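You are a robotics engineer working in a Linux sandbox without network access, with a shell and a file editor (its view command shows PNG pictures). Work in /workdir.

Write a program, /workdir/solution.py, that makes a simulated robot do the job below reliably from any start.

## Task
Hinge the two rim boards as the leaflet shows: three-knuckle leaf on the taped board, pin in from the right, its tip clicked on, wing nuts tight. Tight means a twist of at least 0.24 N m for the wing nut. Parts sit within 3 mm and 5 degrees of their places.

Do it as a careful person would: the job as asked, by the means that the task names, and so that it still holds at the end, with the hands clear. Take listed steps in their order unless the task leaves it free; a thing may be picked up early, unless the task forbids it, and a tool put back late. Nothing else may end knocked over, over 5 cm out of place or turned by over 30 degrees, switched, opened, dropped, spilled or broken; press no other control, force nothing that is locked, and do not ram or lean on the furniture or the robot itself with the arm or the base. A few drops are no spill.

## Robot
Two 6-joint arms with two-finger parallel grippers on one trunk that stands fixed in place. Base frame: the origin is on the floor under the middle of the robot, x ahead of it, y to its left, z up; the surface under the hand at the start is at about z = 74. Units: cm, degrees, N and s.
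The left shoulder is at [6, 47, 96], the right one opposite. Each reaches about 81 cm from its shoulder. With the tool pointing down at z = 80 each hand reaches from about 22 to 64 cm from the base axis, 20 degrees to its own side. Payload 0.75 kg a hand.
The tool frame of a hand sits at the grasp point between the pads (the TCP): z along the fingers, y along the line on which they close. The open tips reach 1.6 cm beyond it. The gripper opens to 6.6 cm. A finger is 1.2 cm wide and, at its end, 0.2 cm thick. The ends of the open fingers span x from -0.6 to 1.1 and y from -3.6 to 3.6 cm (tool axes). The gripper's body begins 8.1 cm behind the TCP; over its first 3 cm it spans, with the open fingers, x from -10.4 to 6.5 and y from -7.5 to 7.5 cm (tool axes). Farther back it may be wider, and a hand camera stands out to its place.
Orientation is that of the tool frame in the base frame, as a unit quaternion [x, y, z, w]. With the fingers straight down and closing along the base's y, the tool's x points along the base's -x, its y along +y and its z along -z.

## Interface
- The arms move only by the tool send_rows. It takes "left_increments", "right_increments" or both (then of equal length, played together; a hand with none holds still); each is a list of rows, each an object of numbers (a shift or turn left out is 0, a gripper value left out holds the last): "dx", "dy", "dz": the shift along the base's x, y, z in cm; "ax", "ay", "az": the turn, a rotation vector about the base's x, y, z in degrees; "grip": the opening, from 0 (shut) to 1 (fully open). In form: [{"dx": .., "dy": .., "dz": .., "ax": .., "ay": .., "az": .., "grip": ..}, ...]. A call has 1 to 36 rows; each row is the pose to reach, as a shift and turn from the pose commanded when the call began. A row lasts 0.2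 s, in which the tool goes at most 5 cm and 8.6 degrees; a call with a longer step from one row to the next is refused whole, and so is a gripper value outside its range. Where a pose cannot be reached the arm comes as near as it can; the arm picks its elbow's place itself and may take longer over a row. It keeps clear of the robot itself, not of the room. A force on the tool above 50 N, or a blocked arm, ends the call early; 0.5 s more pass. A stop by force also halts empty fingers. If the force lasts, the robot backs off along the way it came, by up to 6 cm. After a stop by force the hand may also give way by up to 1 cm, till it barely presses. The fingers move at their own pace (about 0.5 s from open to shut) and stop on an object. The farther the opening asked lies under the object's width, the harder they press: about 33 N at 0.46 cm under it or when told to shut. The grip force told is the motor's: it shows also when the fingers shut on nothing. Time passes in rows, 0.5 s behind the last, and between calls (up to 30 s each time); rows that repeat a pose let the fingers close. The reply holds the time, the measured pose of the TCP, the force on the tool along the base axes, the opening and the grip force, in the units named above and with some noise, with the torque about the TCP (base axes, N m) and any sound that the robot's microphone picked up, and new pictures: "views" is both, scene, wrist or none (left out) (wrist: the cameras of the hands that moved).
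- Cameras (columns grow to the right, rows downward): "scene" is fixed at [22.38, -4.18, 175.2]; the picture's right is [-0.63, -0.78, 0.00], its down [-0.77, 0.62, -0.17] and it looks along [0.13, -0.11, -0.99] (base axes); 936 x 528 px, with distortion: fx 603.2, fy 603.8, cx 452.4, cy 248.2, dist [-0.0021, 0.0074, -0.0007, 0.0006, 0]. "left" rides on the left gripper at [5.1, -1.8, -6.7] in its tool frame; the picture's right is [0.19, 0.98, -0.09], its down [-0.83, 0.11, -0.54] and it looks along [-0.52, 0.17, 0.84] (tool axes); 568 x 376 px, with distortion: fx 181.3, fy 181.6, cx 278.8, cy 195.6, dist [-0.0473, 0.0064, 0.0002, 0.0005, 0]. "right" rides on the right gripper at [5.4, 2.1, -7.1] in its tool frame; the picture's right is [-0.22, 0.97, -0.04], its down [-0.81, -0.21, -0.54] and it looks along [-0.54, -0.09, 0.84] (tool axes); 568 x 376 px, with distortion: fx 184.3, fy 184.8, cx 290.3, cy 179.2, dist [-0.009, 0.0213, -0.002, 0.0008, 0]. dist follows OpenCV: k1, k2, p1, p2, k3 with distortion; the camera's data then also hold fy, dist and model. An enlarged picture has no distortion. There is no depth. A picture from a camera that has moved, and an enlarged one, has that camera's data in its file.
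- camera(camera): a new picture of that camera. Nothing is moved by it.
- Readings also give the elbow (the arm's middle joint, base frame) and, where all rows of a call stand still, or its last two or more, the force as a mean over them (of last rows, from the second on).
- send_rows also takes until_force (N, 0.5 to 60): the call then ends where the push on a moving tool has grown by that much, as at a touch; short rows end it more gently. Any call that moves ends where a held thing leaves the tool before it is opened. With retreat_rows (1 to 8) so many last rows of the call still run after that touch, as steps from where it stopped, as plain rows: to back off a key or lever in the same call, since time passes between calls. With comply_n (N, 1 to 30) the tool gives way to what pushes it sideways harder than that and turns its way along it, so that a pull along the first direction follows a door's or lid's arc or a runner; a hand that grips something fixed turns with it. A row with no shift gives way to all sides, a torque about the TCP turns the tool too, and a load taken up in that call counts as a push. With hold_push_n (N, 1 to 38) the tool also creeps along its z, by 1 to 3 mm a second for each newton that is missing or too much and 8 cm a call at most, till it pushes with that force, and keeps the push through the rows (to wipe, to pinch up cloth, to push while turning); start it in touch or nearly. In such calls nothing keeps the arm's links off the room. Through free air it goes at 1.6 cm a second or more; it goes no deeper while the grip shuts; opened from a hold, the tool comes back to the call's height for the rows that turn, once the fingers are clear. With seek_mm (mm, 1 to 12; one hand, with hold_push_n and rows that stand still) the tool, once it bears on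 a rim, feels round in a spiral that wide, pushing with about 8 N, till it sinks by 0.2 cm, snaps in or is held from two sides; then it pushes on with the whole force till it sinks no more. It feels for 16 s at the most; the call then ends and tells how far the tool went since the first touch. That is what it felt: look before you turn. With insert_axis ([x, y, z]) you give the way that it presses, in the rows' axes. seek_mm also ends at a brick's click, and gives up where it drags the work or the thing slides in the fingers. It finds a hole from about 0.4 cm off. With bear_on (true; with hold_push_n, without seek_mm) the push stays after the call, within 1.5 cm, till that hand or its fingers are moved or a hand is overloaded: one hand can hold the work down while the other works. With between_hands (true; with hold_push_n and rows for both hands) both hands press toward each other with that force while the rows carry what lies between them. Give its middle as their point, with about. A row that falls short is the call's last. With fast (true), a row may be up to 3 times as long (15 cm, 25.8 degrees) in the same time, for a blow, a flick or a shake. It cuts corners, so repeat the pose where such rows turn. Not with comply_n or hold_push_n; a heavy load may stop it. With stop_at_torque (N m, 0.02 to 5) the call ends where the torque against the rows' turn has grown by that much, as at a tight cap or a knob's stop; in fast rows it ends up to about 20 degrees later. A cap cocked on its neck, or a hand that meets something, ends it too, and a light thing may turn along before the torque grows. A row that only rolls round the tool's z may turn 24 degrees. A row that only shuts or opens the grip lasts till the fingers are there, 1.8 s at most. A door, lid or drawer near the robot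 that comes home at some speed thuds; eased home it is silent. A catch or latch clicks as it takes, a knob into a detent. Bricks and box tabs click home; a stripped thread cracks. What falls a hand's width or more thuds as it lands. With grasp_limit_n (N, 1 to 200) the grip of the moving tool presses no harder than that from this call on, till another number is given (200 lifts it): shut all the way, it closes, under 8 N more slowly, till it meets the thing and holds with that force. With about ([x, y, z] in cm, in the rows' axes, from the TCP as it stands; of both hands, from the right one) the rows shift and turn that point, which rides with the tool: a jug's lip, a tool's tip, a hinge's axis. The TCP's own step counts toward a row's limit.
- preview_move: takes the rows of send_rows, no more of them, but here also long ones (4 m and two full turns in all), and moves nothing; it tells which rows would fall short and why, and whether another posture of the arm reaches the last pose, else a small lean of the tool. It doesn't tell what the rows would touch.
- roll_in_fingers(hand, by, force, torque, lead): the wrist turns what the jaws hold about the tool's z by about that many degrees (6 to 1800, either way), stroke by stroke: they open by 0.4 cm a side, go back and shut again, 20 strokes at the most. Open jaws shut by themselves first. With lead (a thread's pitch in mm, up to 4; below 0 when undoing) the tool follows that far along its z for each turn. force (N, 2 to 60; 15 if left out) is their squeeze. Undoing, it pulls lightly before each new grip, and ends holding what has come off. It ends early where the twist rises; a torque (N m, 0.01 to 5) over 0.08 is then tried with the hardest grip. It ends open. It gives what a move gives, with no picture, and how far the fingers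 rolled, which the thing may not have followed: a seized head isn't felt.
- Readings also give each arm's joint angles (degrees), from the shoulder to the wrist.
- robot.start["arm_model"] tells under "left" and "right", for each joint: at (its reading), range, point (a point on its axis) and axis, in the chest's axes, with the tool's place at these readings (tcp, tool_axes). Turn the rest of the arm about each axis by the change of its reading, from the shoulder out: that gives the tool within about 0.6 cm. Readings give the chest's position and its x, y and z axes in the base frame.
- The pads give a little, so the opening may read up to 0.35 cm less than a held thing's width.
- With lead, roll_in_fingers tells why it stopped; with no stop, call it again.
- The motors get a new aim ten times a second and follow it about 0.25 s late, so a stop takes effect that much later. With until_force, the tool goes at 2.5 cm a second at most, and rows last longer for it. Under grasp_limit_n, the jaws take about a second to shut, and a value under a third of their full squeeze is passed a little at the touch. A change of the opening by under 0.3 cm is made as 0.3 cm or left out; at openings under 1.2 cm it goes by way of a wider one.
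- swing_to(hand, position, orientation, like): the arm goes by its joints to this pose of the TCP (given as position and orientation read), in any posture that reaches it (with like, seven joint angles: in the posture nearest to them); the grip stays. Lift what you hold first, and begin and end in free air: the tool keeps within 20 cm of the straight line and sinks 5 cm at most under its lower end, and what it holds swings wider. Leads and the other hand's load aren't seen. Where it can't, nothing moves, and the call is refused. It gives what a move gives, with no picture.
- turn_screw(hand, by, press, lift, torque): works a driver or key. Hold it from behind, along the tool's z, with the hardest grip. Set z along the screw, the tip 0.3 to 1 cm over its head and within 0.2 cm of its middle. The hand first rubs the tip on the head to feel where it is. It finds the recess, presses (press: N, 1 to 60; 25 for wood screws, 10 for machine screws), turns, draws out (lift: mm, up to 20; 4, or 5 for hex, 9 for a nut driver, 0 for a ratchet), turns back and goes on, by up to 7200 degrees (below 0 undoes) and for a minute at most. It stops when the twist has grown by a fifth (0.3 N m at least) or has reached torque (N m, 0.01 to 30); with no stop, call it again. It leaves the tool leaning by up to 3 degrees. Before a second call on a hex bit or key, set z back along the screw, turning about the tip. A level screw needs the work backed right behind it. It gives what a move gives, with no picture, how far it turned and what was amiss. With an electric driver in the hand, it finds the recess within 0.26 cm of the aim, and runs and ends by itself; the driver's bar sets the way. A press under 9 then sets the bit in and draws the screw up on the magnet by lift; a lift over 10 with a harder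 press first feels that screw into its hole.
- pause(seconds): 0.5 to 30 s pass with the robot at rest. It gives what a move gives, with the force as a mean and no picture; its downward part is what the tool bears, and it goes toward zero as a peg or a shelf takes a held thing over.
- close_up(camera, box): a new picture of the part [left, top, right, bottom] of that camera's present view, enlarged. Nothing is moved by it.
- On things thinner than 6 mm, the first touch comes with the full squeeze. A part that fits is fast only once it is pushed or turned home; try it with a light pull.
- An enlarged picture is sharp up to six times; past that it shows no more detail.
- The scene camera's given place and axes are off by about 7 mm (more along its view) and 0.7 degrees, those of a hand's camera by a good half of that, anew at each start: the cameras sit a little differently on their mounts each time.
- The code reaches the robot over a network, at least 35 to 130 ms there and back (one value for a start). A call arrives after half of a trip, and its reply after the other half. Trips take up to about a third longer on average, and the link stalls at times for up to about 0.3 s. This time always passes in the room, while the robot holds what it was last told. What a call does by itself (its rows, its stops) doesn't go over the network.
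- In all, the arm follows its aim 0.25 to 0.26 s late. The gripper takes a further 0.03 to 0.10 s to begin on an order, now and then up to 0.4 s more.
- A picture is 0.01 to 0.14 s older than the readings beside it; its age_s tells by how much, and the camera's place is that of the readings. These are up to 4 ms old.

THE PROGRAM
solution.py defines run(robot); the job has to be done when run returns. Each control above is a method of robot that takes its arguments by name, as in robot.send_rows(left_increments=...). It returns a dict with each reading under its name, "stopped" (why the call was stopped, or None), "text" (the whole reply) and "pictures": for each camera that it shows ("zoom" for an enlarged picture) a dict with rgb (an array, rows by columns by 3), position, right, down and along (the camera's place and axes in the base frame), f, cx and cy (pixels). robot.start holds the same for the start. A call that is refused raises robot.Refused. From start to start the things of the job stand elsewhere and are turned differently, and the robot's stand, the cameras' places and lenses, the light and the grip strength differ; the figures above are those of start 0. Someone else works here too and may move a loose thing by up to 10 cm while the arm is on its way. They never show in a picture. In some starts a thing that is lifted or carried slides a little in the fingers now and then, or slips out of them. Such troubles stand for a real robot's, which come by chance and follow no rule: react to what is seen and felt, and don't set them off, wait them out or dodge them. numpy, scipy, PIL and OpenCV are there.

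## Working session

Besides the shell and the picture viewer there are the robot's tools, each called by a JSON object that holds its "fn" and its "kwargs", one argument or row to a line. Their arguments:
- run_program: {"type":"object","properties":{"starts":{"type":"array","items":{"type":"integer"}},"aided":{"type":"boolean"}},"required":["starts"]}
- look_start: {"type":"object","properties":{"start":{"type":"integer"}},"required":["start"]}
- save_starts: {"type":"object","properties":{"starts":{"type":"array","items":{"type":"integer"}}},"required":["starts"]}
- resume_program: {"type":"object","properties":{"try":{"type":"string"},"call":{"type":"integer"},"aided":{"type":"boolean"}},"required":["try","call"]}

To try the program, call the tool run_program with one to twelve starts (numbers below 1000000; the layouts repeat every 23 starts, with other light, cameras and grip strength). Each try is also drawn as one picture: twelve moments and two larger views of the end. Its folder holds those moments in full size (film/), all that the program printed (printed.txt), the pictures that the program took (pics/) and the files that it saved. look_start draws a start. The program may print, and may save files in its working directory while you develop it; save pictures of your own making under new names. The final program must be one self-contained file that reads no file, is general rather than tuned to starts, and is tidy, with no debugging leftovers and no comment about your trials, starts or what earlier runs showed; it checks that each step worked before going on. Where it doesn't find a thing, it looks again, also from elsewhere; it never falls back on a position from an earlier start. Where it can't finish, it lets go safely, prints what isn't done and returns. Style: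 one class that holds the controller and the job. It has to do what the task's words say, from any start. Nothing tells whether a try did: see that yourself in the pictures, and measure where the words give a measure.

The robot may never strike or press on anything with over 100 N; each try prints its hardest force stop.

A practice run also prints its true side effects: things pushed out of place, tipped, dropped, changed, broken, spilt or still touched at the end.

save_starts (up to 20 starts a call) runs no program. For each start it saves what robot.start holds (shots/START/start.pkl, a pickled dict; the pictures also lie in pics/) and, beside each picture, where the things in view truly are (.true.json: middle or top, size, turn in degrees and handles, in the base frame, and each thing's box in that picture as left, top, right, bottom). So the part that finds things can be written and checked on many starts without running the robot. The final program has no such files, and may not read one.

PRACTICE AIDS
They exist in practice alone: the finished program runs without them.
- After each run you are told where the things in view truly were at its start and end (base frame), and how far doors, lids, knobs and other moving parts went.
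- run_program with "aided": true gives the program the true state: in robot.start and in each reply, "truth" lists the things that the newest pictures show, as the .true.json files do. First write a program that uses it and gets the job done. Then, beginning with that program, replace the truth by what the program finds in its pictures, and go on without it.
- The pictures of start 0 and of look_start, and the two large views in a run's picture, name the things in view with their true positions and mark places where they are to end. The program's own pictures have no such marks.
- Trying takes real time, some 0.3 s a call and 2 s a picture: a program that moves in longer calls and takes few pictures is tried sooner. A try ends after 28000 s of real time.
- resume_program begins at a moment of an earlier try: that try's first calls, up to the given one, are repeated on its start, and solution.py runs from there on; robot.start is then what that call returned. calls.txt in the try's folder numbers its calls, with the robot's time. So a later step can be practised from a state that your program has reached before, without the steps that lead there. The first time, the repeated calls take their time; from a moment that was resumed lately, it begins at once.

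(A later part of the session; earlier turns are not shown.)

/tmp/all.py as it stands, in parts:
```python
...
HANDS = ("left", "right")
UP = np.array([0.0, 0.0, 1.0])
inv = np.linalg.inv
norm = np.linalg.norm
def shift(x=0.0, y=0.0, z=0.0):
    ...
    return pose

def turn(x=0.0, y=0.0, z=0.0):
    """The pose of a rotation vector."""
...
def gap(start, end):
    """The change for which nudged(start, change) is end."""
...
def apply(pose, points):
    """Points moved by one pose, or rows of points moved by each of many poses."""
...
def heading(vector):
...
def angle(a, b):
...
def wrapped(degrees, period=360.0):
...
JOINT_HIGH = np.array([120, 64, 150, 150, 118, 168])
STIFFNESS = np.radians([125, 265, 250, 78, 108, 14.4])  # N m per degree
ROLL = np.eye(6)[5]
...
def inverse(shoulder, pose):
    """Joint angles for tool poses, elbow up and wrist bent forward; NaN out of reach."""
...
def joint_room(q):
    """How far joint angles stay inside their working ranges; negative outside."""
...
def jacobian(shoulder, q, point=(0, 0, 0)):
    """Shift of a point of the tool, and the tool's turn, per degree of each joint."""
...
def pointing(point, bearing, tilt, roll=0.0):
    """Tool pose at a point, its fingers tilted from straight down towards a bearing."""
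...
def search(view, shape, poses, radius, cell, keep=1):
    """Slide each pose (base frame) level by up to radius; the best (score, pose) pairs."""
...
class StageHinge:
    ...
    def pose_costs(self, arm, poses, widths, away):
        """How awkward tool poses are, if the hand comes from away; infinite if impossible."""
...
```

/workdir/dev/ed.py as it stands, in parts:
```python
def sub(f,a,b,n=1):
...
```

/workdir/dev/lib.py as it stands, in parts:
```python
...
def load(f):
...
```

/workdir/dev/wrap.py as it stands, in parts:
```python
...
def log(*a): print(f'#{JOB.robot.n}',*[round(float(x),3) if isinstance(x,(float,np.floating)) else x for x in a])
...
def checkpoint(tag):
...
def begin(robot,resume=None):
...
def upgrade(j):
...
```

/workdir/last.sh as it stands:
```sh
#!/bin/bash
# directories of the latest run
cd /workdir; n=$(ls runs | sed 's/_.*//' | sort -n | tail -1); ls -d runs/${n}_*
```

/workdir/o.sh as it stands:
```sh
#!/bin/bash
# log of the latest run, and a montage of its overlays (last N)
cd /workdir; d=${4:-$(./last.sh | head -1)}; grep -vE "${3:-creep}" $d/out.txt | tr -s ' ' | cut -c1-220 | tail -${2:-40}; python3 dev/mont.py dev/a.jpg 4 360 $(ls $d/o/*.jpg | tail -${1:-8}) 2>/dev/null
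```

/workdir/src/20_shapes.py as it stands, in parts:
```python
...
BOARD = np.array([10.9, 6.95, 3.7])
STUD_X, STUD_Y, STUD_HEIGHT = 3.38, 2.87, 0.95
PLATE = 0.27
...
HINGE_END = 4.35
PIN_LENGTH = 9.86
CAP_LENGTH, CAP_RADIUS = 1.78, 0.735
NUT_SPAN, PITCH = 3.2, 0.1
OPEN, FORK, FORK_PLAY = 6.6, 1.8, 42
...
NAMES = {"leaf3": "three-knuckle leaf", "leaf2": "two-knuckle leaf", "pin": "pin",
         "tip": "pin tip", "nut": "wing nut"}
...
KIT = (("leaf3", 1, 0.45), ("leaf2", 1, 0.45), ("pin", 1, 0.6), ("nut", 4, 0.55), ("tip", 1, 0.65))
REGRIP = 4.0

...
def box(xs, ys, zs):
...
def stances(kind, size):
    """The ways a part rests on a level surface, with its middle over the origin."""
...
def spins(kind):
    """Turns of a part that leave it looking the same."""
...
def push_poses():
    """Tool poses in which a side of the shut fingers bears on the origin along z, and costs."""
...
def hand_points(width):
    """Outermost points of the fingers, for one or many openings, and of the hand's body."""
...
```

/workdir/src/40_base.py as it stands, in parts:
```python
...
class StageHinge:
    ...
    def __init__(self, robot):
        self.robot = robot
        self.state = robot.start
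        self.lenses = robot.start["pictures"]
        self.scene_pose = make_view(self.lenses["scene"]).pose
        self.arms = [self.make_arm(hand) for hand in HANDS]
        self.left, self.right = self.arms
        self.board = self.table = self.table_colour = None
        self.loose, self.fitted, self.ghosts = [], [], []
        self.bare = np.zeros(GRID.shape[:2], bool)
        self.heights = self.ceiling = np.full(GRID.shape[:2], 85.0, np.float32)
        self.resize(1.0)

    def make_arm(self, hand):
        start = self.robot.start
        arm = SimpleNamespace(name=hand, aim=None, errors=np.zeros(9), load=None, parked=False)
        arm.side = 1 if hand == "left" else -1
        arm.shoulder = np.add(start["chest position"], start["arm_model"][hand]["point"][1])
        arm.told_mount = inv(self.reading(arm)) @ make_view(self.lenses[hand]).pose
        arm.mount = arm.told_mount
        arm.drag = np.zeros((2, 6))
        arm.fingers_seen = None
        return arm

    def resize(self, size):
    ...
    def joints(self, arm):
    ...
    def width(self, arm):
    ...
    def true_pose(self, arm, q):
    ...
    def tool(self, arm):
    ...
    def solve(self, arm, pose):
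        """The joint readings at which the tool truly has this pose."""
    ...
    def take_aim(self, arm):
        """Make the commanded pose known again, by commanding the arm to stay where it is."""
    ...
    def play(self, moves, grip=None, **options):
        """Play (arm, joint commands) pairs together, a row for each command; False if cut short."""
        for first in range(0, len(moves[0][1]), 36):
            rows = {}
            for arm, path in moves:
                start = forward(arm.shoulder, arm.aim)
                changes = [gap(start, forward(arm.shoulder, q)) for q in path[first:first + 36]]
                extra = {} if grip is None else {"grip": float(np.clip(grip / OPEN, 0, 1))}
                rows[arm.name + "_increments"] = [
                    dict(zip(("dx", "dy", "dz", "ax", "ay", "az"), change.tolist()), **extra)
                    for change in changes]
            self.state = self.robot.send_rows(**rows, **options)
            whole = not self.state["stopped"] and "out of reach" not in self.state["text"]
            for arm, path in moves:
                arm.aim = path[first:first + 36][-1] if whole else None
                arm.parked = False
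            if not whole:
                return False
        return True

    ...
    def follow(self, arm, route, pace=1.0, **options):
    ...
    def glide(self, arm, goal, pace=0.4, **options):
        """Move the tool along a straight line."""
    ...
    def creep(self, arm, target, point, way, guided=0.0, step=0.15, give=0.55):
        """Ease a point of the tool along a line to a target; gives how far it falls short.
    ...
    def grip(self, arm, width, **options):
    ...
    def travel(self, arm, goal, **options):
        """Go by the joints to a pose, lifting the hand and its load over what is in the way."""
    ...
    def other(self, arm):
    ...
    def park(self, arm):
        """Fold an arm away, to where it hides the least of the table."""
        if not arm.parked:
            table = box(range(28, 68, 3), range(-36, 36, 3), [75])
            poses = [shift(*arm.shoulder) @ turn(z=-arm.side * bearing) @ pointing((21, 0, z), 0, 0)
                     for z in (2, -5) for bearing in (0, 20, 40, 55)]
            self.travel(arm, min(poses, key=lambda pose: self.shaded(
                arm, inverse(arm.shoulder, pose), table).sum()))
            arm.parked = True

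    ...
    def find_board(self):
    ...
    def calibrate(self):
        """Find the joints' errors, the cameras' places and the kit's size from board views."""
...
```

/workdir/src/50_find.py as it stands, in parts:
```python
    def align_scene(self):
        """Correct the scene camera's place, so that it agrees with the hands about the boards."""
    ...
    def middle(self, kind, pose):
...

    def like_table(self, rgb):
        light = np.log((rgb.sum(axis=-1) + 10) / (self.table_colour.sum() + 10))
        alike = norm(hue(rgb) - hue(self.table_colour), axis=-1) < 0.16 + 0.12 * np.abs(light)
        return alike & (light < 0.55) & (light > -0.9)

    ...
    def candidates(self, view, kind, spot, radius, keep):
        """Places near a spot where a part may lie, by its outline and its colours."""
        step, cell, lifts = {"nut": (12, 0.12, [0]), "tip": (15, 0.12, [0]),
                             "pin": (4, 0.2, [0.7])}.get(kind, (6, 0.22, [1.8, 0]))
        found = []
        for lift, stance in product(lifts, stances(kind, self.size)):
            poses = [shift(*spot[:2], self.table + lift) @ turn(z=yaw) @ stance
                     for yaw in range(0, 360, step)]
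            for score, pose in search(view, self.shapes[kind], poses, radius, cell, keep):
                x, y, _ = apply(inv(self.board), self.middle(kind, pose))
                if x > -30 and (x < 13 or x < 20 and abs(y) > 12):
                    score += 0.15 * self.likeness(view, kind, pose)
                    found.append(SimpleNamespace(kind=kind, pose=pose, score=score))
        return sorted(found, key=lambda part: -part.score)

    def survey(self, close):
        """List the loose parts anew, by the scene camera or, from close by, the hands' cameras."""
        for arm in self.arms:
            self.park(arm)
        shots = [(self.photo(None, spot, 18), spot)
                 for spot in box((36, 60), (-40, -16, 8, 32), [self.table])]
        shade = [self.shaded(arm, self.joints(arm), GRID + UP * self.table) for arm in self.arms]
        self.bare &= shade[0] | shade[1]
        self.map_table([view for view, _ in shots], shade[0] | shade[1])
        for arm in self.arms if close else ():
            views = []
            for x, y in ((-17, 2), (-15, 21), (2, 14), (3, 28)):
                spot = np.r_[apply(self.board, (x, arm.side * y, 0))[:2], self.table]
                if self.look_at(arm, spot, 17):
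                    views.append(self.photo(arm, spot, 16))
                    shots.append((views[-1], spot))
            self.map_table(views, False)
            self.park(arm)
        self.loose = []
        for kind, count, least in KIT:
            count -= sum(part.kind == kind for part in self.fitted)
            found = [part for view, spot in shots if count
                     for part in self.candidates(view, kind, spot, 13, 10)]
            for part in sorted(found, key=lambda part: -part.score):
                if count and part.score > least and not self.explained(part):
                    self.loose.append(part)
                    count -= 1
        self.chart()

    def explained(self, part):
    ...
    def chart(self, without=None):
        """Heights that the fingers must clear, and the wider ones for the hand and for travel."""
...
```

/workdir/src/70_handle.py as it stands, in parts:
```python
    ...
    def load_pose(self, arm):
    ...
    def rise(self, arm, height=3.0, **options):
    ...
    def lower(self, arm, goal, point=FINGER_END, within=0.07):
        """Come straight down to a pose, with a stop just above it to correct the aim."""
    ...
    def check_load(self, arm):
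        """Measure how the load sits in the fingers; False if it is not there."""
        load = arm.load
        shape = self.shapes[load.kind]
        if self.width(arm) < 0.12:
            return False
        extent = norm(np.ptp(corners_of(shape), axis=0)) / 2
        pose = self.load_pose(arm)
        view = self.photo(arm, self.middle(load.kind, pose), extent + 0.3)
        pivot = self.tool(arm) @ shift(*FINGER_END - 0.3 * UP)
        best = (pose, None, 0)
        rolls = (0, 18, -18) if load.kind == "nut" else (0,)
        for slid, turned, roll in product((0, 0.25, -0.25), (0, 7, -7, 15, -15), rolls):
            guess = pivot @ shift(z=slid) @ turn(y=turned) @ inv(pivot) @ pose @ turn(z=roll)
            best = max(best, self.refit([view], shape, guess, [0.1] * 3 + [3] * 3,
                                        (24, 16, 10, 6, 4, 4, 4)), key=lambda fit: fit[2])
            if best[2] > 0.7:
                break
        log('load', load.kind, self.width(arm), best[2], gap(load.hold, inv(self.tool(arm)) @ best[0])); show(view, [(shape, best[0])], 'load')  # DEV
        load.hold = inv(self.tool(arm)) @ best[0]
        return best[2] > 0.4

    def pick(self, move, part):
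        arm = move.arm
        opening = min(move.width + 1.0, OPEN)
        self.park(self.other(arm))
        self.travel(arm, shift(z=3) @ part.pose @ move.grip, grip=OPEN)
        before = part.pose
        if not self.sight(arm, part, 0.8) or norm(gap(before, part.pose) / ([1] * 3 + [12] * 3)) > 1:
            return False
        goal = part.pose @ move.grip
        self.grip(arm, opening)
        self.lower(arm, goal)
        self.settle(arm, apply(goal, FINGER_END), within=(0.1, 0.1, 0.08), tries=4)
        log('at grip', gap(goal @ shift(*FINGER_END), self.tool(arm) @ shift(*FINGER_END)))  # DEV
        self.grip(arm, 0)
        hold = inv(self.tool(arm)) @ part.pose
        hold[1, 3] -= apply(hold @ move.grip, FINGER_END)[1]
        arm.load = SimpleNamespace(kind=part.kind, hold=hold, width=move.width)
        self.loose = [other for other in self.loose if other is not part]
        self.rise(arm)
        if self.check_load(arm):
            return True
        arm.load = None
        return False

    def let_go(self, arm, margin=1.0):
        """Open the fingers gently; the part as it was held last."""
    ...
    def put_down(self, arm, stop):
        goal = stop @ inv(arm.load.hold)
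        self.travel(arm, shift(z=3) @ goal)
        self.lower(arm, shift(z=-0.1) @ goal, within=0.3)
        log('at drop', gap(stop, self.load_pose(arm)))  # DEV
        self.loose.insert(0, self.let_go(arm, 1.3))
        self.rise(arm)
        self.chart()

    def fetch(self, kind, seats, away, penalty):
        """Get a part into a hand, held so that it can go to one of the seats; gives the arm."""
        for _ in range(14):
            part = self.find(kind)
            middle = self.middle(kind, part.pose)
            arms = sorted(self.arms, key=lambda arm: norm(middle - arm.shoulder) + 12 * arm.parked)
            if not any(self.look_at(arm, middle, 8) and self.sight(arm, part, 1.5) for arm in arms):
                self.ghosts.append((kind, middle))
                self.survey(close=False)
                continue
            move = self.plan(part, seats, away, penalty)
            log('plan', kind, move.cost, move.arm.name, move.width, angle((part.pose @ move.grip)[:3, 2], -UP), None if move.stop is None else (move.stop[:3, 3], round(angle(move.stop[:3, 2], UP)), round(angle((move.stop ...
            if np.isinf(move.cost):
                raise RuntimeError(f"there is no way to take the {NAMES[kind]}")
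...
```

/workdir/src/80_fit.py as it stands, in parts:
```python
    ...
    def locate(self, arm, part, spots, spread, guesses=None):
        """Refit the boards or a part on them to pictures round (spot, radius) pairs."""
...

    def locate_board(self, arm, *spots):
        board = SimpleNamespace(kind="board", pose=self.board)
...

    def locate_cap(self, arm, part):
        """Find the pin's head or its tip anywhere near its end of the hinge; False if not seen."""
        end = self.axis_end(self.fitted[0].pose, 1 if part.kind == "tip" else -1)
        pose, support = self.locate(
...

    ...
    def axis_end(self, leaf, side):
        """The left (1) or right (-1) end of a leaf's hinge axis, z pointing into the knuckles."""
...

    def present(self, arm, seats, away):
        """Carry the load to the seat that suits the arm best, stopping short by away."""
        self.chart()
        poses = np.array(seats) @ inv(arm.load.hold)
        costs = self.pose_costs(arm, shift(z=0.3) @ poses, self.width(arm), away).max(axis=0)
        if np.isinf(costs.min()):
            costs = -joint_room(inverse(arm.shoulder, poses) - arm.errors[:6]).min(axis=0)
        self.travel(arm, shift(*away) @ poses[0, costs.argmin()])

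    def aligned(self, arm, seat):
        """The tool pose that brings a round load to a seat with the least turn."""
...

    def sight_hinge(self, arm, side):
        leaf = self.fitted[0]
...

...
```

```bash
cd /workdir && ./o.sh 4 50
```

```text
#434 bear left 2.467 [ 0.98 -0. 0.87] [0.96 0. 0.29]
#436 locate tip [ -0.11 0.01 0.13 -17.14 -95.68 3.19] 0.837
#452 bear right 0.366 [ 0.98 -0. 0.87] [ 0.98 -0. 0.19]
#454 locate tip [-0.21 -1.24 -0.04 -0.14 -0.21 0.03] 0.765
#466 CHECKPOINT bear t 702.1 real 38
#467 squeeze 2 [-0.04 -0.07 0.01] [-0.1 0.1 -0.03] [-2.19 4.55 1.4 ] [-4.9 -5.84 2.8 ]
#468 squeeze 4 [-0.09 -0.11 -0.03] [-0.09 0.19 -0.01] [-3.96 11.02 3.6 ] [-6.2 -8.87 1.1 ]
#469 squeeze 6 [-0.04 -0.12 0.02] [-0.1 0.23 0.01] [-0.65 8.86 3.1 ] [ -7.94 -11.29 1. ]
#470 squeeze 8 [-0.06 -0.13 0.01] [-0.06 0.3 0.09] [-6.92 19.18 2.6 ] [ -4.28 -10.72 1.7 ]
#471 squeeze 10 [-0.02 -0.12 -0.05] [-0.06 0.31 0.09] [3.14 8.84 3.1 ] [ -6.3 -13.7 1.5]
#472 squeeze 12 [-0.06 -0.13 -0.06] [-0.01 0.42 0.1 ] [-6.15 24.25 3.3 ] [ -3.12 -12.82 2.1 ]
#473 squeeze 14 [-0.03 -0.13 -0.04] [-0.03 0.46 0.1 ] [-8.2 28.62 3.3 ] [ -4.16 -16.11 1.7 ]
#474 squeeze 16 [ 0.06 -0.15 0.06] [-0.07 0.51 0.1 ] [-1.63 23.67 2. ] [ -4.29 -18.89 1.6 ]
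#475 squeeze 18 [ 0.09 -0.14 0.07] [-0.04 0.61 0.09] [ 0.87 22.47 3. ] [ -3.07 -20.78 1.4 ]
#476 squeeze 20 [ 0.09 -0.15 0.06] [-0.08 0.63 0.07] [-7.38 34.93 3.4 ] [ -4.72 -24.1 0.8 ]
 #477 ['heard: snap']
#477 squeeze 22 [ 0.21 -0.12 0.1 ] [-0.23 0.87 0.11] [ 0.87 24.41 1.1 ] [ -1.61 -21.4 0.7 ]
#478 squeeze 24 [ 0.25 -0.11 0.12] [-0.24 0.9 0.11] [ 5.14 23.57 0.8 ] [ -4.74 -24. 1.2 ]
#479 squeeze 26 [ 0.34 -0.1 0.12] [-0.29 1.12 0.12] [ 3.18 26.53 0.4 ] [ -2.06 -23.64 0. ]
#480 squeeze 28 [ 0.36 -0.09 0.1 ] [-0.28 1.13 0.12] [ 5.7 25.74 1.1 ] [ -7.66 -30.03 0.2 ]
 #481 ['stopped in row 3 (left hand): the arm was blocked (hand on something outside); the commanded pose is now the measured one']
#486 locate tip [-0.09 0.12 0.04 0.62 0.27 -4.41] 0.732
#486 [[-0.08 -1. -0.01]
 [ 0.04 4.44 0.91]]
#491 locate tip [ 0.19 1.1 0.04 -0.14 0.17 -0.29] 0.738
#491 [[ 0.02 1. -0. ]
 [-0.01 -4.3 0.87]]
#491 CHECKPOINT clicked t 731.7 real 69
```

```bash
cd /workdir/dev; cat > k2.py <<'E'
import numpy as np,sys
np.set_printoptions(suppress=True,linewidth=200)
D=np.loadtxt(sys.argv[1]); D=D[(D[:,0]>=int(sys.argv[2]))&(D[:,0]<=int(sys.argv[3]))]
for d in D: print(int(d[0]),*np.int32(np.round(100*(d[2:8]-D[0,8:14]))),'|',*np.int32(np.round(100*(d[8:14]-D[0,8:14]))))
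E
python3 k2.py ../runs/030_start0/lags.txt 372 397; python3 k2.py ../runs/027_start0/lags.txt 128 141
```

```text
372 -32 -8 -86 32 -3 -16 | 0 0 0 0 0 0
373 -46 -5 -112 35 20 -32 | 0 7 -16 1 20 -1
374 -60 -2 -139 39 44 -48 | -4 7 -15 14 20 5
375 -74 2 -167 42 68 -64 | -23 9 -42 30 32 -6
376 -87 -21 -128 46 52 -78 | -24 15 -55 31 50 -7
377 -92 -24 -128 47 55 -84 | -24 17 -58 31 52 -8
378 -97 -28 -126 48 57 -89 | -24 17 -58 31 52 -8
379 -101 -32 -125 49 60 -94 | -24 17 -58 31 52 -8
380 -113 -56 -85 52 44 -108 | -29 9 -41 47 31 -37
381 -118 -60 -83 53 46 -112 | -35 17 -57 63 51 -51
382 -121 -65 -79 54 47 -117 | -75 18 -56 52 38 -37
383 -109 -91 -36 51 30 -103 | -78 6 -32 55 13 -57
384 -105 -136 45 50 -6 -99 | -82 -15 13 55 -10 -62
385 -93 -163 88 47 -22 -85 | -74 -28 37 25 -21 -39
386 -82 -190 131 44 -39 -72 | -77 -69 114 26 -56 -42
387 -74 -210 165 42 -52 -64 | -72 -96 174 25 -89 -35
388 -82 -242 217 44 -72 -72 | -75 -116 214 12 -111 -40
389 -81 -255 231 44 -73 -71 | -81 -133 247 12 -125 -38
390 -81 -267 244 44 -74 -71 | -84 -140 260 13 -131 -41
391 -81 -278 257 44 -75 -72 | -84 -141 262 13 -132 -42
392 -89 -309 306 46 -94 -80 | -91 -160 295 29 -159 -57
393 -89 -319 318 46 -96 -81 | -91 -161 298 29 -160 -56
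394 -90 -329 330 46 -98 -82 | -88 -173 322 28 -183 -53
395 -100 -354 373 49 -116 -93 | -105 -217 396 31 -168 -56
396 -108 -353 367 51 -111 -102 | -104 -222 407 31 -174 -54
397 -117 -350 358 53 -105 -112 | -108 -222 407 46 -174 -67Traceback (most recent call last):
  File "/workdir/dev/k2.py", line 3, in <module>
    D=np.loadtxt(sys.argv[1]); D=D[(D[:,0]>=int(sys.argv[2]))&(D[:,0]<=int(sys.argv[3]))]
    arr = _read(fname, dtype=dtype, comment=comment, delimiter=delimiter,
                converters=converters, skiplines=skiprows, usecols=usecols,
                unpack=unpack, ndmin=ndmin, encoding=encoding,
                max_rows=max_rows, quote=quotechar)
    fh = np.lib._datasource.open(fname, 'rt', encoding=encoding)
    return ds.open(path, mode, encoding=encoding, newline=newline)
           ~~~~~~~^^^^^^^^^^^^^^^^^^^^^^^^^^^^^^^^^^^^^^^^^^^^^^^^
    raise FileNotFoundError(f"{path} not found.")
FileNotFoundError: ../runs/027_start0/lags.txt not found.
```

```bash
cd /workdir && python3 - <<'E'
import sys,re; sys.path.insert(0,'dev')
from ed import *
s=open('src/80_fit.py').read()
def get(name): return re.search(r'^    def %s\(.*?(?=^\n+    (def |@static|# ---)|\Z)'%name,s,re.S|re.M).group(0)
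keep={n:get(n) for n in ('locate','locate_board','locate_cap','axis_end','aligned','sight_hinge')}
open('src/55_locate.py','w').write('''
    # ------------------------------------------------------------ looking at the hinge

'''+'\n'.join(keep[n] for n in ('locate','locate_board','axis_end','sight_hinge','locate_cap'))+'''
    def locate_nut(self, arm, nut):
        """Find how a nut on its stud is turned; gives its height over the boards, if it is there."""
        guesses = [nut.pose @ turn(z=yaw) for yaw in range(0, 180, 15)]
        pose, support = self.locate(arm, nut, [(self.middle("nut", nut.pose), 2.6)],
                                    (0.15, 0.15, 0.2, 2, 2, 10), guesses)
        if support < 0.4 or norm((pose - nut.pose)[:2, 3]) > 0.5 or angle(pose[:3, 2], UP) > 10:
            return None
        nut.pose = shift(*pose[:2, 3], nut.pose[2, 3]) @ turn(z=heading(pose[:, 0]))
        return pose[2, 3] - self.board[2, 3]
''')
open('src/70_handle.py','a').write('''
    def present(self, arm, seats, away):
        """Carry the load to the seat that suits the arm best, stopping short by away."""
        self.chart()
        poses = shift(z=0.12) @ seats[:, :, None] @ spins(arm.load.kind) @ inv(arm.load.hold)
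        costs = self.pose_costs(arm, poses, self.width(arm), away).max(axis=0)
        return np.isfinite(costs.min()) and self.travel(
            arm, shift(*away) @ poses[0].reshape(-1, 4, 4)[costs.argmin()])

'''+keep['aligned']+'''
    def unload(self, arm):
        """Put what the hand may still hold down on a free place."""
        if arm.load and self.width(arm) > 0.12:
            self.chart()
            stops = self.stops(SimpleNamespace(kind=arm.load.kind, pose=self.load_pose(arm)))
            costs = self.pose_costs(arm, shift(z=0.5) @ stops @ inv(arm.load.hold), OPEN, 3 * UP)
            if np.isfinite(costs).any():
                self.put_down(arm, stops[costs.argmin()])
            else:
                self.creep(arm, self.tool(arm)[:3, 3] - 15 * UP, np.zeros(3), -UP, step=0.25)
                self.let_go(arm)
                self.rise(arm)
        arm.load = None

    def deliver(self, kind, seats, away, offer, penalty=lambda arm, grip: 0):
        """Fetch a part and offer it to its seat until it goes on; gives the arm that holds it.

        Each column of seats is one way to fit it: the poses that it has to pass through.
        """
        for _ in range(5):
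            arm = self.fetch(kind, np.array(seats), away, penalty)
            for _ in range(4):
                if not (self.present(arm, np.array(seats), away) and self.check_load(arm)):
                    break
                if offer(arm):
                    return arm
                log('OFFER FAILED', kind)  # DEV
            log('UNLOAD', kind)  # DEV
            self.unload(arm)
            self.survey(close=False)
        raise RuntimeError(f"the {NAMES[kind]} does not go on")
''')
sub('70_handle.py','''        arm.load = None
        return False
''','''        log('LOST AT PICK')  # DEV
        self.unload(arm)
        self.loose.insert(0, part)
        return False
''')
sub('70_handle.py','''        self.travel(arm, shift(z=3) @ goal)
        self.lower(''','''        if not self.travel(arm, shift(z=3) @ goal) and self.width(arm) < 0.12:
            arm.load = None
            return self.survey(close=False)
        self.lower(''')
sub('70_handle.py','''        load.hold = inv(self.tool(arm)) @ best[0]
''','''        if best[2] > 0.4:
            load.hold = inv(self.tool(arm)) @ best[0]
''')
sub('70_handle.py','''                self.ghosts.append(''','''                log('GHOST', kind, middle)  # DEV
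                self.ghosts.append(''')
sub('50_find.py','''        found = []
        for lift, stance in product(lifts, stances(kind, self.size)):''','''        found, top = [], self.board[2, 3] - self.table
        if radius < 5 and self.over_board(spot, radius):
            lifts = lifts + [top]
        for lift, stance in product(lifts, stances(kind, self.size)):''')
sub('50_find.py','''    def like_table(''','''    def over_board(self, spot, margin):
        return (np.abs(apply(inv(self.board), spot)) < BOARD * self.size + margin)[:2].all()

    def like_table(''')
sub('50_find.py','''                    count -= 1
        self.chart()''','''                    count -= 1
        log('SURVEY', close, [(p.kind, round(float(p.score), 2), *self.middle(p.kind, p.pose)[:2].round().tolist()) for p in self.loose])  # DEV
        self.chart()''')
open('src/80_fit.py','w').write('''
    # ------------------------------------------------------------ the leaves

    def offer_leaf(self, arm, place, rest):
        """Lower the held leaf over its two studs; True if both have entered their holes."""
        top = STUD_HEIGHT * self.size
        holes = self.size * box([STUD_X], (-STUD_Y, STUD_Y), [0])
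        board = self.locate_board(arm)
        goal = board @ place @ inv(arm.load.hold)
        point = apply(arm.load.hold, holes.mean(axis=0))
        self.glide(arm, shift(z=2.2) @ goal, 0.1)
        self.creep(arm, apply(goal, point) + rest * UP, point, -UP, top - 0.3 - rest)
        if self.check_load(arm):
            if apply(inv(board) @ self.load_pose(arm), holes)[:, 2].max() < top - 0.2:
                return True
        self.rise(arm, 2)
        return False

    def fit_leaf(self, kind):
        """The two-knuckle leaf is let go above its seat, where the fingers meet the other one."""
        place, rest = (turn(), 0.1) if kind == "leaf3" else (turn(z=180), 0.5 * self.size)
        seat = self.board @ place
        arm = self.deliver(kind, [[shift(z=rest + 0.1) @ seat]], (3.1 - rest) * UP,
                           lambda arm: self.offer_leaf(arm, place, rest),
                           lambda arm, grip: 1.5 * (grip[0, 0] > 0.5))
        leaf = self.let_go(arm, 0.6)
        self.rise(arm)
        self.grip(arm, OPEN)
        leaf.pose, support = self.locate(arm, leaf, [(self.middle(kind, seat), 6)],
                                         (0.15, 0.15, 0.15, 3, 3, 2), [seat, leaf.pose])
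        if support > 0.45 and norm(gap(seat, leaf.pose) / [0.5, 0.5, 0.35, 4, 4, 4]) < 1:
            self.fitted.append(leaf)
            return True
        self.loose.insert(0, leaf)
        return False

    # ------------------------------------------------------------ the pin and its tip

    def offer_pin(self, arm):
        """Feed the held pin through the knuckles; it is drawn back if it does not go home."""
        length = PIN_LENGTH * self.size
        end = self.sight_hinge(arm, -1)
        mouth, way = end[:3, 3], end[:3, 2]
        goal, point = self.aligned(arm, end), apply(arm.load.hold, (0, 0, length))
        for lead in (2.4, 1.3):
            self.glide(arm, shift(*-(length + lead) * way) @ goal, 0.1)
        if self.creep(arm, mouth + way, point, way, give=0.8) < 0.2:
            for aside in ((0, 0), (0, 0.1), (0, -0.1), (0.12, 0), (-0.12, 0)):
                short = self.creep(arm, apply(end, (*aside, length)), point, way, step=0.35, give=1.3)
                log('pin short', short)  # DEV
                if short < 0.3 and self.width(arm) > 0.12:
                    return True
                self.creep(arm, mouth + (length - short - 0.8) * way, point, -way, step=0.3, give=1.5)
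        self.creep(arm, mouth - 1.5 * way, point, -way, step=0.4, give=2.5)
        return False

    def fit_pin(self):
        seat = self.axis_end(self.board, -1)
        away = UP - (PIN_LENGTH * self.size + 2.4) * seat[:3, 2]
        arm = self.deliver("pin", [[shift(z=-0.3) @ seat]], away, self.offer_pin,
                           lambda arm, grip: 2 * (grip[2, 0] > 0) + 2 * abs(grip[2, 2] - 0.4))
        pin = self.let_go(arm, 0.6)
        self.rise(arm)
        self.grip(arm, OPEN)
        if self.locate_cap(arm, pin):
            self.fitted.append(pin)
            return True
        return False

    def offer_tip(self, arm):
        """Slip the held tip over the pin's point; a free right hand backs the pin's head."""
        if arm is self.left and self.right.bearing is None:
            self.bear_on(self.right, self.fitted[2])
        end = self.sight_hinge(arm, 1)
        mouth, way = end[:3, 3], end[:3, 2]
        goal = self.aligned(arm, end)
        for lead in (3.2, 2.2):
            self.glide(arm, shift(*-lead * way) @ goal, 0.1)
        short = self.creep(arm, mouth - 0.1 * way, arm.load.hold[:3, 3], way, give=0.9)
        log('tip short', short)  # DEV
        if short < 0.8 * self.size and self.width(arm) > 0.12:
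            return True
        self.glide(arm, shift(*-3.2 * way) @ goal, 0.1)
        return False

    def bear_on(self, arm, part):
        """Bring the shut fingers up against the outer end of the pin's head or of its tip."""
        poses, costs = push_poses()
        end = self.axis_end(self.fitted[0].pose, arm.side) @ shift(z=-CAP_LENGTH * self.size)
        ready = end @ shift(z=-0.8) @ poses
        own_side = arm.side * apply(inv(self.board) @ ready, hand_points(0)[1])[..., 1]
        self.chart(without=part)
        costs = costs + self.pose_costs(arm, shift(z=-0.15) @ ready, 0, 3 * UP)
        costs[own_side.min(axis=1) < 2] = np.inf
        if np.isinf(costs.min()):
            raise RuntimeError(f"the {arm.name} hand does not reach the end of the pin")
        push = poses[costs.argmin()]
        log('bear', arm.name, costs.min(), inv(push)[:3, 3], inv(push)[:3, 2])  # DEV
        self.chart()
        self.travel(arm, shift(z=3) @ ready[costs.argmin()], grip=OPEN)
        lead = 0.7 if self.locate_cap(arm, part) else 2.2
        x, y, out = apply(inv(end) @ part.pose, (0, 0, -CAP_LENGTH * self.size))
        arm.bearing = inv(push)[:3, 3]
        self.grip(arm, 0)
        self.lower(arm, end @ shift(x, y, out - lead) @ push, arm.bearing, 0.1)
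        self.creep(arm, apply(end, (x, y, 0.15)), arm.bearing, end[:3, 2])

    def withdraw(self, arm):
        """Take a hand that bears on an end of the pin away from it."""
        if arm.bearing is not None:
            arm.bearing = None
            self.glide(arm, shift(*0.6 * arm.side * self.board[:3, 1]) @ self.tool(arm), 0.1)
            self.rise(arm)
            self.grip(arm, OPEN)

    def squeeze(self):
        """Press head and tip together between the hands, ever harder; True once they snap."""
        across = self.board[:3, 1]
        ways = np.array([-arm.side * across for arm in self.arms])
        gains = []
        for arm in self.arms:
            self.take_aim(arm)
            slopes = jacobian(arm.shoulder, self.joints(arm) + arm.errors[:6], arm.bearing)
            gains.append(np.degrees(slopes[:3]) / 100 / STIFFNESS)

        def places():
            return np.array([apply(self.tool(arm), arm.bearing) for arm in self.arms])

        def press(forces, rows):
            paths = [np.linspace(arm.aim, arm.aim + force @ gain, rows + 1)[1:]
                     for arm, force, gain in zip(self.arms, forces, gains)]
            return self.play(list(zip(self.arms, paths)))

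        start, total, self.heard = places(), 0 * ways, ""
        for _ in range(20):
            drift = places() - start
            log('squeeze', total @ across, *drift @ self.board[:3, :3], *[(np.array(self.state[h + '_force']) @ self.board[:3, :3]).round() for h in HANDS])  # DEV
            drift -= np.outer(drift @ across, across)
            if "snap" in self.heard or norm(drift, axis=1).max() > 0.6:
                break
            more = 2 * ways - 5 * drift
            total += more
            if not press(more, 2):
                return "snap" in self.heard
        press(-total, 10)
        return "snap" in self.heard

    def fit_tip(self):
        seat, pin = self.axis_end(self.board, 1), self.fitted[2]
        arm = self.deliver("tip", [[shift(z=-0.3) @ seat]], UP - 3.2 * seat[:3, 2], self.offer_tip,
                           lambda arm, grip: 3 if arm is self.right else 30 * max(0, 0.45 - grip[2, 2]))
        snapped = False
        if arm is self.left:
            arm.bearing = arm.load.hold[:3, 3]
            snapped = self.squeeze()
            arm.bearing = None
        tip = self.let_go(arm, 0.6)
        self.rise(arm)
        self.grip(arm, OPEN)
        self.withdraw(self.right)
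        self.fitted.append(tip)
        for _ in range(3):
            if snapped or not self.locate_cap(arm, tip):
                break
            self.park(self.right)
            self.bear_on(self.left, tip)
            self.bear_on(self.right, pin)
            snapped, arm = self.squeeze(), self.left
            self.withdraw(self.left)
            self.withdraw(self.right)
            if self.locate_cap(self.left, tip) and self.locate_cap(self.right, pin):
                log('ends', norm((tip.pose - pin.pose)[:3, 3]) - 2 * HINGE_END * self.size)  # DEV
                snapped |= norm((tip.pose - pin.pose)[:3, 3]) < 2 * HINGE_END * self.size + 0.2
        if not snapped:
            self.loose.insert(0, self.fitted.pop())
        return snapped

    # ------------------------------------------------------------ the wing nuts

    def offer_nut(self, arm, stud):
        """Set the held nut on a stud and start its thread; True if it then bears a pull."""
        top = self.locate_board(arm, (apply(self.board, stud), 2.5)) @ shift(*stud)
        hold, goal = arm.load.hold, self.aligned(arm, top)
        self.glide(arm, shift(z=1) @ goal, 0.1)
        self.creep(arm, top[:3, 3] - 0.25 * UP, hold[:3, 3], -UP, give=0.35)
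        seat = goal @ hold
        seat[2, 3] = self.load_pose(arm)[2, 3]
        log('nut on', (self.load_pose(arm) - top)[:3, 3])  # DEV
        poses = np.array([shift(z=-0.15) @ seat @ turn(z=-yaw) @ inv(hold) for yaw in range(0, 91, 5)])
        usable = np.cumprod(np.isfinite(self.pose_costs(arm, shift(z=0.4) @ poses, NUT_SPAN, UP))) > 0
        if usable.any():
            self.follow(arm, [self.solve(arm, pose) for pose in poses[usable]], 0.6)
        rest = self.tool(arm)
        self.glide(arm, shift(z=0.45) @ rest, 0.05)
        log('nut pull', usable.sum() * 5, (self.load_pose(arm) - top)[:3, 3], self.tool(arm)[2, 3] - rest[2, 3])  # DEV
        if self.tool(arm)[2, 3] < rest[2, 3] + 0.15:
            self.follow(arm, [self.joints(arm)])
            return True
        self.rise(arm, 1.5)
        return False

    def fork_for(self, nut):
        """The arm that comes most upright over a nut, and its tool's pose about the nut's seat."""
        for tilt, arm in product(range(0, 37, 2), sorted(self.arms, key=lambda arm: arm.parked)):
            height = 1.05 * self.size + 0.009 * tilt
            pose = pointing(height * UP, heading(nut.pose[:3, 3] - arm.shoulder), tilt) @ shift(z=-1.07)
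            poses = np.array([shift(*nut.pose[:3, 3] + lift * UP) @ pose for lift in (-1, 2)])
            if joint_room(inverse(arm.shoulder, poses) - arm.errors[:6]).min() > 4 + 4 * arm.parked:
                log('fork', arm.name, tilt)  # DEV
                return arm, pose
        raise RuntimeError("a wing nut is out of reach for turning")

    def roll(self, arm, to, rate=22, **options):
        """Turn the wrist alone, by at most rate degrees a row."""
        self.take_aim(arm)
        by = to - arm.aim[5]
        path = list(np.linspace(arm.aim, arm.aim + by * ROLL, int(abs(by) / rate) + 2)[1:])
        return self.play([(arm, path + path[-1:])], **options)

    def twist(self, arm):
        """Turn the wrist on in small steps; True once the nut withstands the full twist."""
        self.take_aim(arm)
        for _ in range(16):
            if arm.aim[5] > JOINT_HIGH[5] or not self.roll(arm, arm.aim[5] + 1.2):
                break
            torque = -self.tool(arm)[:3, 2] @ self.state[arm.name + "_torque"]
            log('  twist', self.joints(arm)[5], arm.aim[5] - self.joints(arm)[5], torque)  # DEV
            if torque > TIGHT:
                return True
        return False

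    def drive_nut(self, nut):
        """Run a started nut down by half turns, with the fingers astride it; True when tight."""
        arm, pose = self.fork_for(nut)
        seated = self.board[2, 3] + PLATE * self.size

        def move(*lifts):
            route = np.array([self.solve(arm, shift(*nut.pose[:3, 3] + lift * UP) @ pose) for lift in lifts])
            route[:, 5] = self.joints(arm)[5]
            self.follow(arm, route, 0.15, grip=FORK * self.size)
            return self.tool(arm)[2, 3] - self.true_pose(arm, route[-1])[2, 3]

        self.park(self.other(arm))
        self.travel(arm, shift(*nut.pose[:3, 3] + 2.4 * UP) @ pose, grip=OPEN)
        smooth, total = False, 0
        for stroke in range(26):
            if (not smooth or stroke % 4 == 1) and self.locate_nut(arm, nut) is None:
                return False
            wings = self.joints(arm)[5] + heading(nut.pose[:3, 1] @ self.tool(arm)[:3, :3])
            start = wrapped(wings + 75, 180) - 75
            self.roll(arm, start, grip=FORK * self.size)
            smooth, tight = move(1.4, 1, 0.6, 0.3, 0) < 0.45, False
            if smooth:
                free = (nut.pose[2, 3] - seated - 0.17) / PITCH * 360
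                smooth = self.roll(arm, 158, 15 if free > 158 - start - FORK_PLAY else 3, stop_at_torque=0.2)
                tight = not smooth and self.twist(arm)
                turned = max(0, self.joints(arm)[5] - start - FORK_PLAY)
                total += turned; log('stroke', stroke, smooth, round(start), round(total), nut.pose[2, 3] - seated, -self.tool(arm)[:3, 2] @ self.state[arm.name + "_torque"])  # DEV
                nut.pose = nut.pose @ turn(z=-turned)
                nut.pose[2, 3] = max(seated, nut.pose[2, 3] - PITCH * turned / 360)
                self.roll(arm, start + turned)
            move(0.7, 1.4, 2)
            if tight:
                height = self.locate_nut(arm, nut)
                log('tight at', height)  # DEV
                if height is not None and height < PLATE * self.size + 0.3:
                    return True
        raise RuntimeError("a wing nut does not run down its stud")

    def fit_nut(self, x, y):
        stud = self.size * np.array([x, y, STUD_HEIGHT])
        seats = [[self.board @ shift(*stud) @ turn(z=yaw - turned) for yaw in range(0, 360, 15)]
                 for turned in (0, 50)]
        arm = self.deliver("nut", seats, 2 * UP, lambda arm: self.offer_nut(arm, stud))
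        nut = self.let_go(arm)
        nut.pose = shift(*apply(self.board, stud)) @ turn(z=heading(nut.pose[:, 0]))
        self.rise(arm)
        self.fitted.append(nut)
        self.chart()
        if self.drive_nut(nut):
            return True
        self.fitted.pop()
        self.survey(close=False)
        return False
''')
sub('20_shapes.py','REGRIP = 4.0','REGRIP = 4.0  # what a put-down costs in a plan\nTIGHT = 0.55  # N m as read: well above the 0.24 asked for, since the reading includes friction')
sub('40_base.py','arm.fingers_seen = None\n        return','arm.fingers_seen = arm.bearing = None\n        return')
sub('40_base.py','self.loose, self.fitted, self.ghosts = [], [], []','self.loose, self.fitted, self.ghosts, self.heard = [], [], [], ""')
sub('40_base.py','''            whole = not''','''            self.heard += self.state["text"].partition("heard:")[2]
            whole = not''')
sub('40_base.py','''        if not arm.parked:
            table''','''        if not arm.parked:
            self.withdraw(arm)
            table''')
open('src/90_job.py','w').write('''
    # ------------------------------------------------------------ the whole job

    def agenda(self):
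        """The steps in the leaflet's order; each gives True once it is seen to be done."""
        steps = [("three-knuckle leaf on the taped board", lambda: self.fit_leaf("leaf3")),
                 ("two-knuckle leaf on the other board", lambda: self.fit_leaf("leaf2")),
                 ("pin in from the right", self.fit_pin), ("tip clicked on", self.fit_tip)]
        for (row, x), (hand, y) in product((("far", STUD_X), ("near", -STUD_X)),
                                           (("left", STUD_Y), ("right", -STUD_Y))):
            steps.append((f"{row} {hand} wing nut tight", lambda x=x, y=y: self.fit_nut(x, y)))
        return steps

    def prepare(self):
        self.find_board()
        self.calibrate()
        self.align_scene()
        self.survey(close=False)

    def assemble(self):
        for name, step in self.agenda()[len(self.fitted):]:
            if not any(step() for _ in range(4)):
                raise RuntimeError(f"four attempts failed at: {name}")
            self.done += 1
            checkpoint(f's{self.done}')  # DEV

    def run(self):
        try:
            if self.table is None:  # DEV
                self.prepare(); checkpoint('s0')  # DEV
            self.assemble()
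        except (RuntimeError, self.robot.Refused) as error:
            traceback.print_exc(file=sys.stdout)  # DEV
            print(f"Stopped: {error}.")
            print("Not done:", "; ".join(name for name, _ in self.agenda()[self.done:]))
        for arm in self.arms:
            try:
                self.unload(arm)
                self.park(arm)
            except (RuntimeError, self.robot.Refused) as error:
                print(f"The {arm.name} hand could not be taken clear: {error}.")
''')
sub('40_base.py','        self.resize(1.0)','        self.done = 0\n        self.resize(1.0)')
E
cat >> dev/wrap.py <<'E'
def go(robot,ck=None):
    j=begin(robot,ck)
    if ck and 'ck_cal' in ck: upgrade(j)
    j.heard=''; j.done=len(j.fitted)
    for a in j.arms: a.bearing=None
    try:
        if ck and 'ck_cal' in ck: j.align_scene(); j.survey(False); checkpoint('s0')
        j.run()
    except Exception: traceback.print_exc(file=sys.stdout)
    log('END',j.done,'t',j.state['t'],'real',round(time.time()-T0))
E
cat > go.sh <<'E'
#!/bin/bash
cd /workdir; if [ -n "$1" ]; then grep "CHECKPOINT $2 " runs/$1/out.txt; echo "def run(robot): go(robot,'$1/ck_$2.pkl')" | ./mk.sh; else echo "def run(robot): go(robot)" | ./mk.sh; fi
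E
chmod +x go.sh; ./go.sh 031_start0 clicked
```

```text
#491 CHECKPOINT clicked t 731.7 real 69
```

{"fn": "resume_program", "kwargs": {
  "try": "031_start0",
  "call": 491,
  "aided": true
}}

```text
start 0: the program ran to its end; ended at 846 s after 54 calls; force stops 0; side effects: none; picture: runs/032_start0/film.png
truly, at the start (base frame, cm): three-knuckle stage hinge leaf middle [39.2, 6.2, 76.5], turned 98.0 degrees; two-knuckle stage hinge leaf middle [49.8, 1.9, 76.5], turned 103.0 degrees; ball-head pin middle [32.1, -16.1, 75.4], turned -29.0 degrees; pin tip middle [38.1, -4.3, 74.7], turned 93.0 degrees; wing nut middle [38.1, -30.6, 74.6], turned 141.0 degrees; wing nut middle [27.6, -30.3, 74.6], turned 11.0 degrees; wing nut middle [46.8, -37.0, 74.6], turned -66.0 degrees; wing nut middle [51.3, -44.2, 74.6], turned -33.0 degrees; pin rest middle [32.0, -16.3, 74.9], turned -119.0 degrees; leaf rest middle [45.0, 3.4, 74.9], turned -110.0 degrees; cross screwdriver middle [47.0, 15.8, 75.4], turned -44.0 degrees; cross-head screw middle [54.7, 22.8, 75.9], turned -79.0 degrees; wedge middle [44.0, 30.8, 74.8], turned -55.0 degrees; cross-head screw middle [58.0, 23.4, 75.9], turned -79.0 degrees; screw block middle [59.7, 23.7, 74.9], turned -79.0 degrees
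truly, at the end (base frame, cm): three-knuckle stage hinge leaf middle [49.3, -16.6, 78.4], turned -104.0 degrees; two-knuckle stage hinge leaf middle [45.1, -15.6, 78.4], turned -104.0 degrees; ball-head pin middle [47.1, -16.5, 78.5], turned 166.0 degrees; pin tip middle [48.5, -11.0, 78.5], turned 157.0 degrees; wing nut middle [38.1, -30.6, 74.6], turned 141.0 degrees; wing nut middle [27.6, -30.3, 74.6], turned 11.0 degrees; wing nut middle [46.8, -37.0, 74.6], turned -66.0 degrees; wing nut middle [32.7, -26.9, 74.5], turned 40.0 degrees; eye hook middle [45.6, 45.9, 76.1], turned -51.0 degrees; wedge middle [44.0, 30.8, 74.8], turned -55.0 degrees; pin rest middle [32.0, -16.3, 74.9], turned -118.0 degrees; hanger block middle [63.4, 51.5, 78.2], turned 167.0 degrees; cross-head screw middle [54.7, 22.8, 75.9], turned -79.0 degrees; cross screwdriver middle [47.0, 15.8, 75.4], turned -44.0 degrees; cross-head screw middle [58.0, 23.4, 75.9], turned -79.0 degrees
```

```bash
cd /workdir && ./o.sh 4 150 'creep|sight|at grip|at drop|stroke [2-8] True|load nut' | cut -c1-130
```

```text
#495 plan nut 11.28 right 1.141 30.001 (array([ 32.23, -25.99, 74.48]), 90, 30)
#520 plan nut 7.352 right 3.175 21.319 (array([ 38.77, -16.96, 77.63]), 10, 60)
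#536 LOST AT PICK
#544 plan nut inf left 3.175 40.408 None
Traceback (most recent call last):
 File "solution.py", line 1726, in run
 self.assemble()
 ~~~~~~~~~~~~~^^
 File "solution.py", line 1717, in assemble
 if not any(step() for _ in range(4)):
 ~~~^^^^^^^^^^^^^^^^^^^^^^^^^^
 File "solution.py", line 1717, in <genexpr>
 if not any(step() for _ in range(4)):
 ~~~~^^
 File "solution.py", line 1706, in <lambda>
 steps.append((f"{row} {hand} wing nut tight", lambda x=x, y=y: self.fit_nut(x, y)))
 ~~~~~~~~~~~~^^^^^^
 File "solution.py", line 1685, in fit_nut
 arm = self.deliver("nut", seats, 2 * UP, lambda arm: self.offer_nut(arm, stud))
 File "solution.py", line 1401, in deliver
 arm = self.fetch(kind, np.array(seats), away, penalty)
 File "solution.py", line 1359, in fetch
 raise RuntimeError(f"there is no way to take the {NAMES[kind]}")
RuntimeError: there is no way to take the wing nut
Stopped: there is no way to take the wing nut.
Not done: far left wing nut tight; far right wing nut tight; near left wing nut tight; near right wing nut tight
#545 END 4 t 846.1 real 69
```

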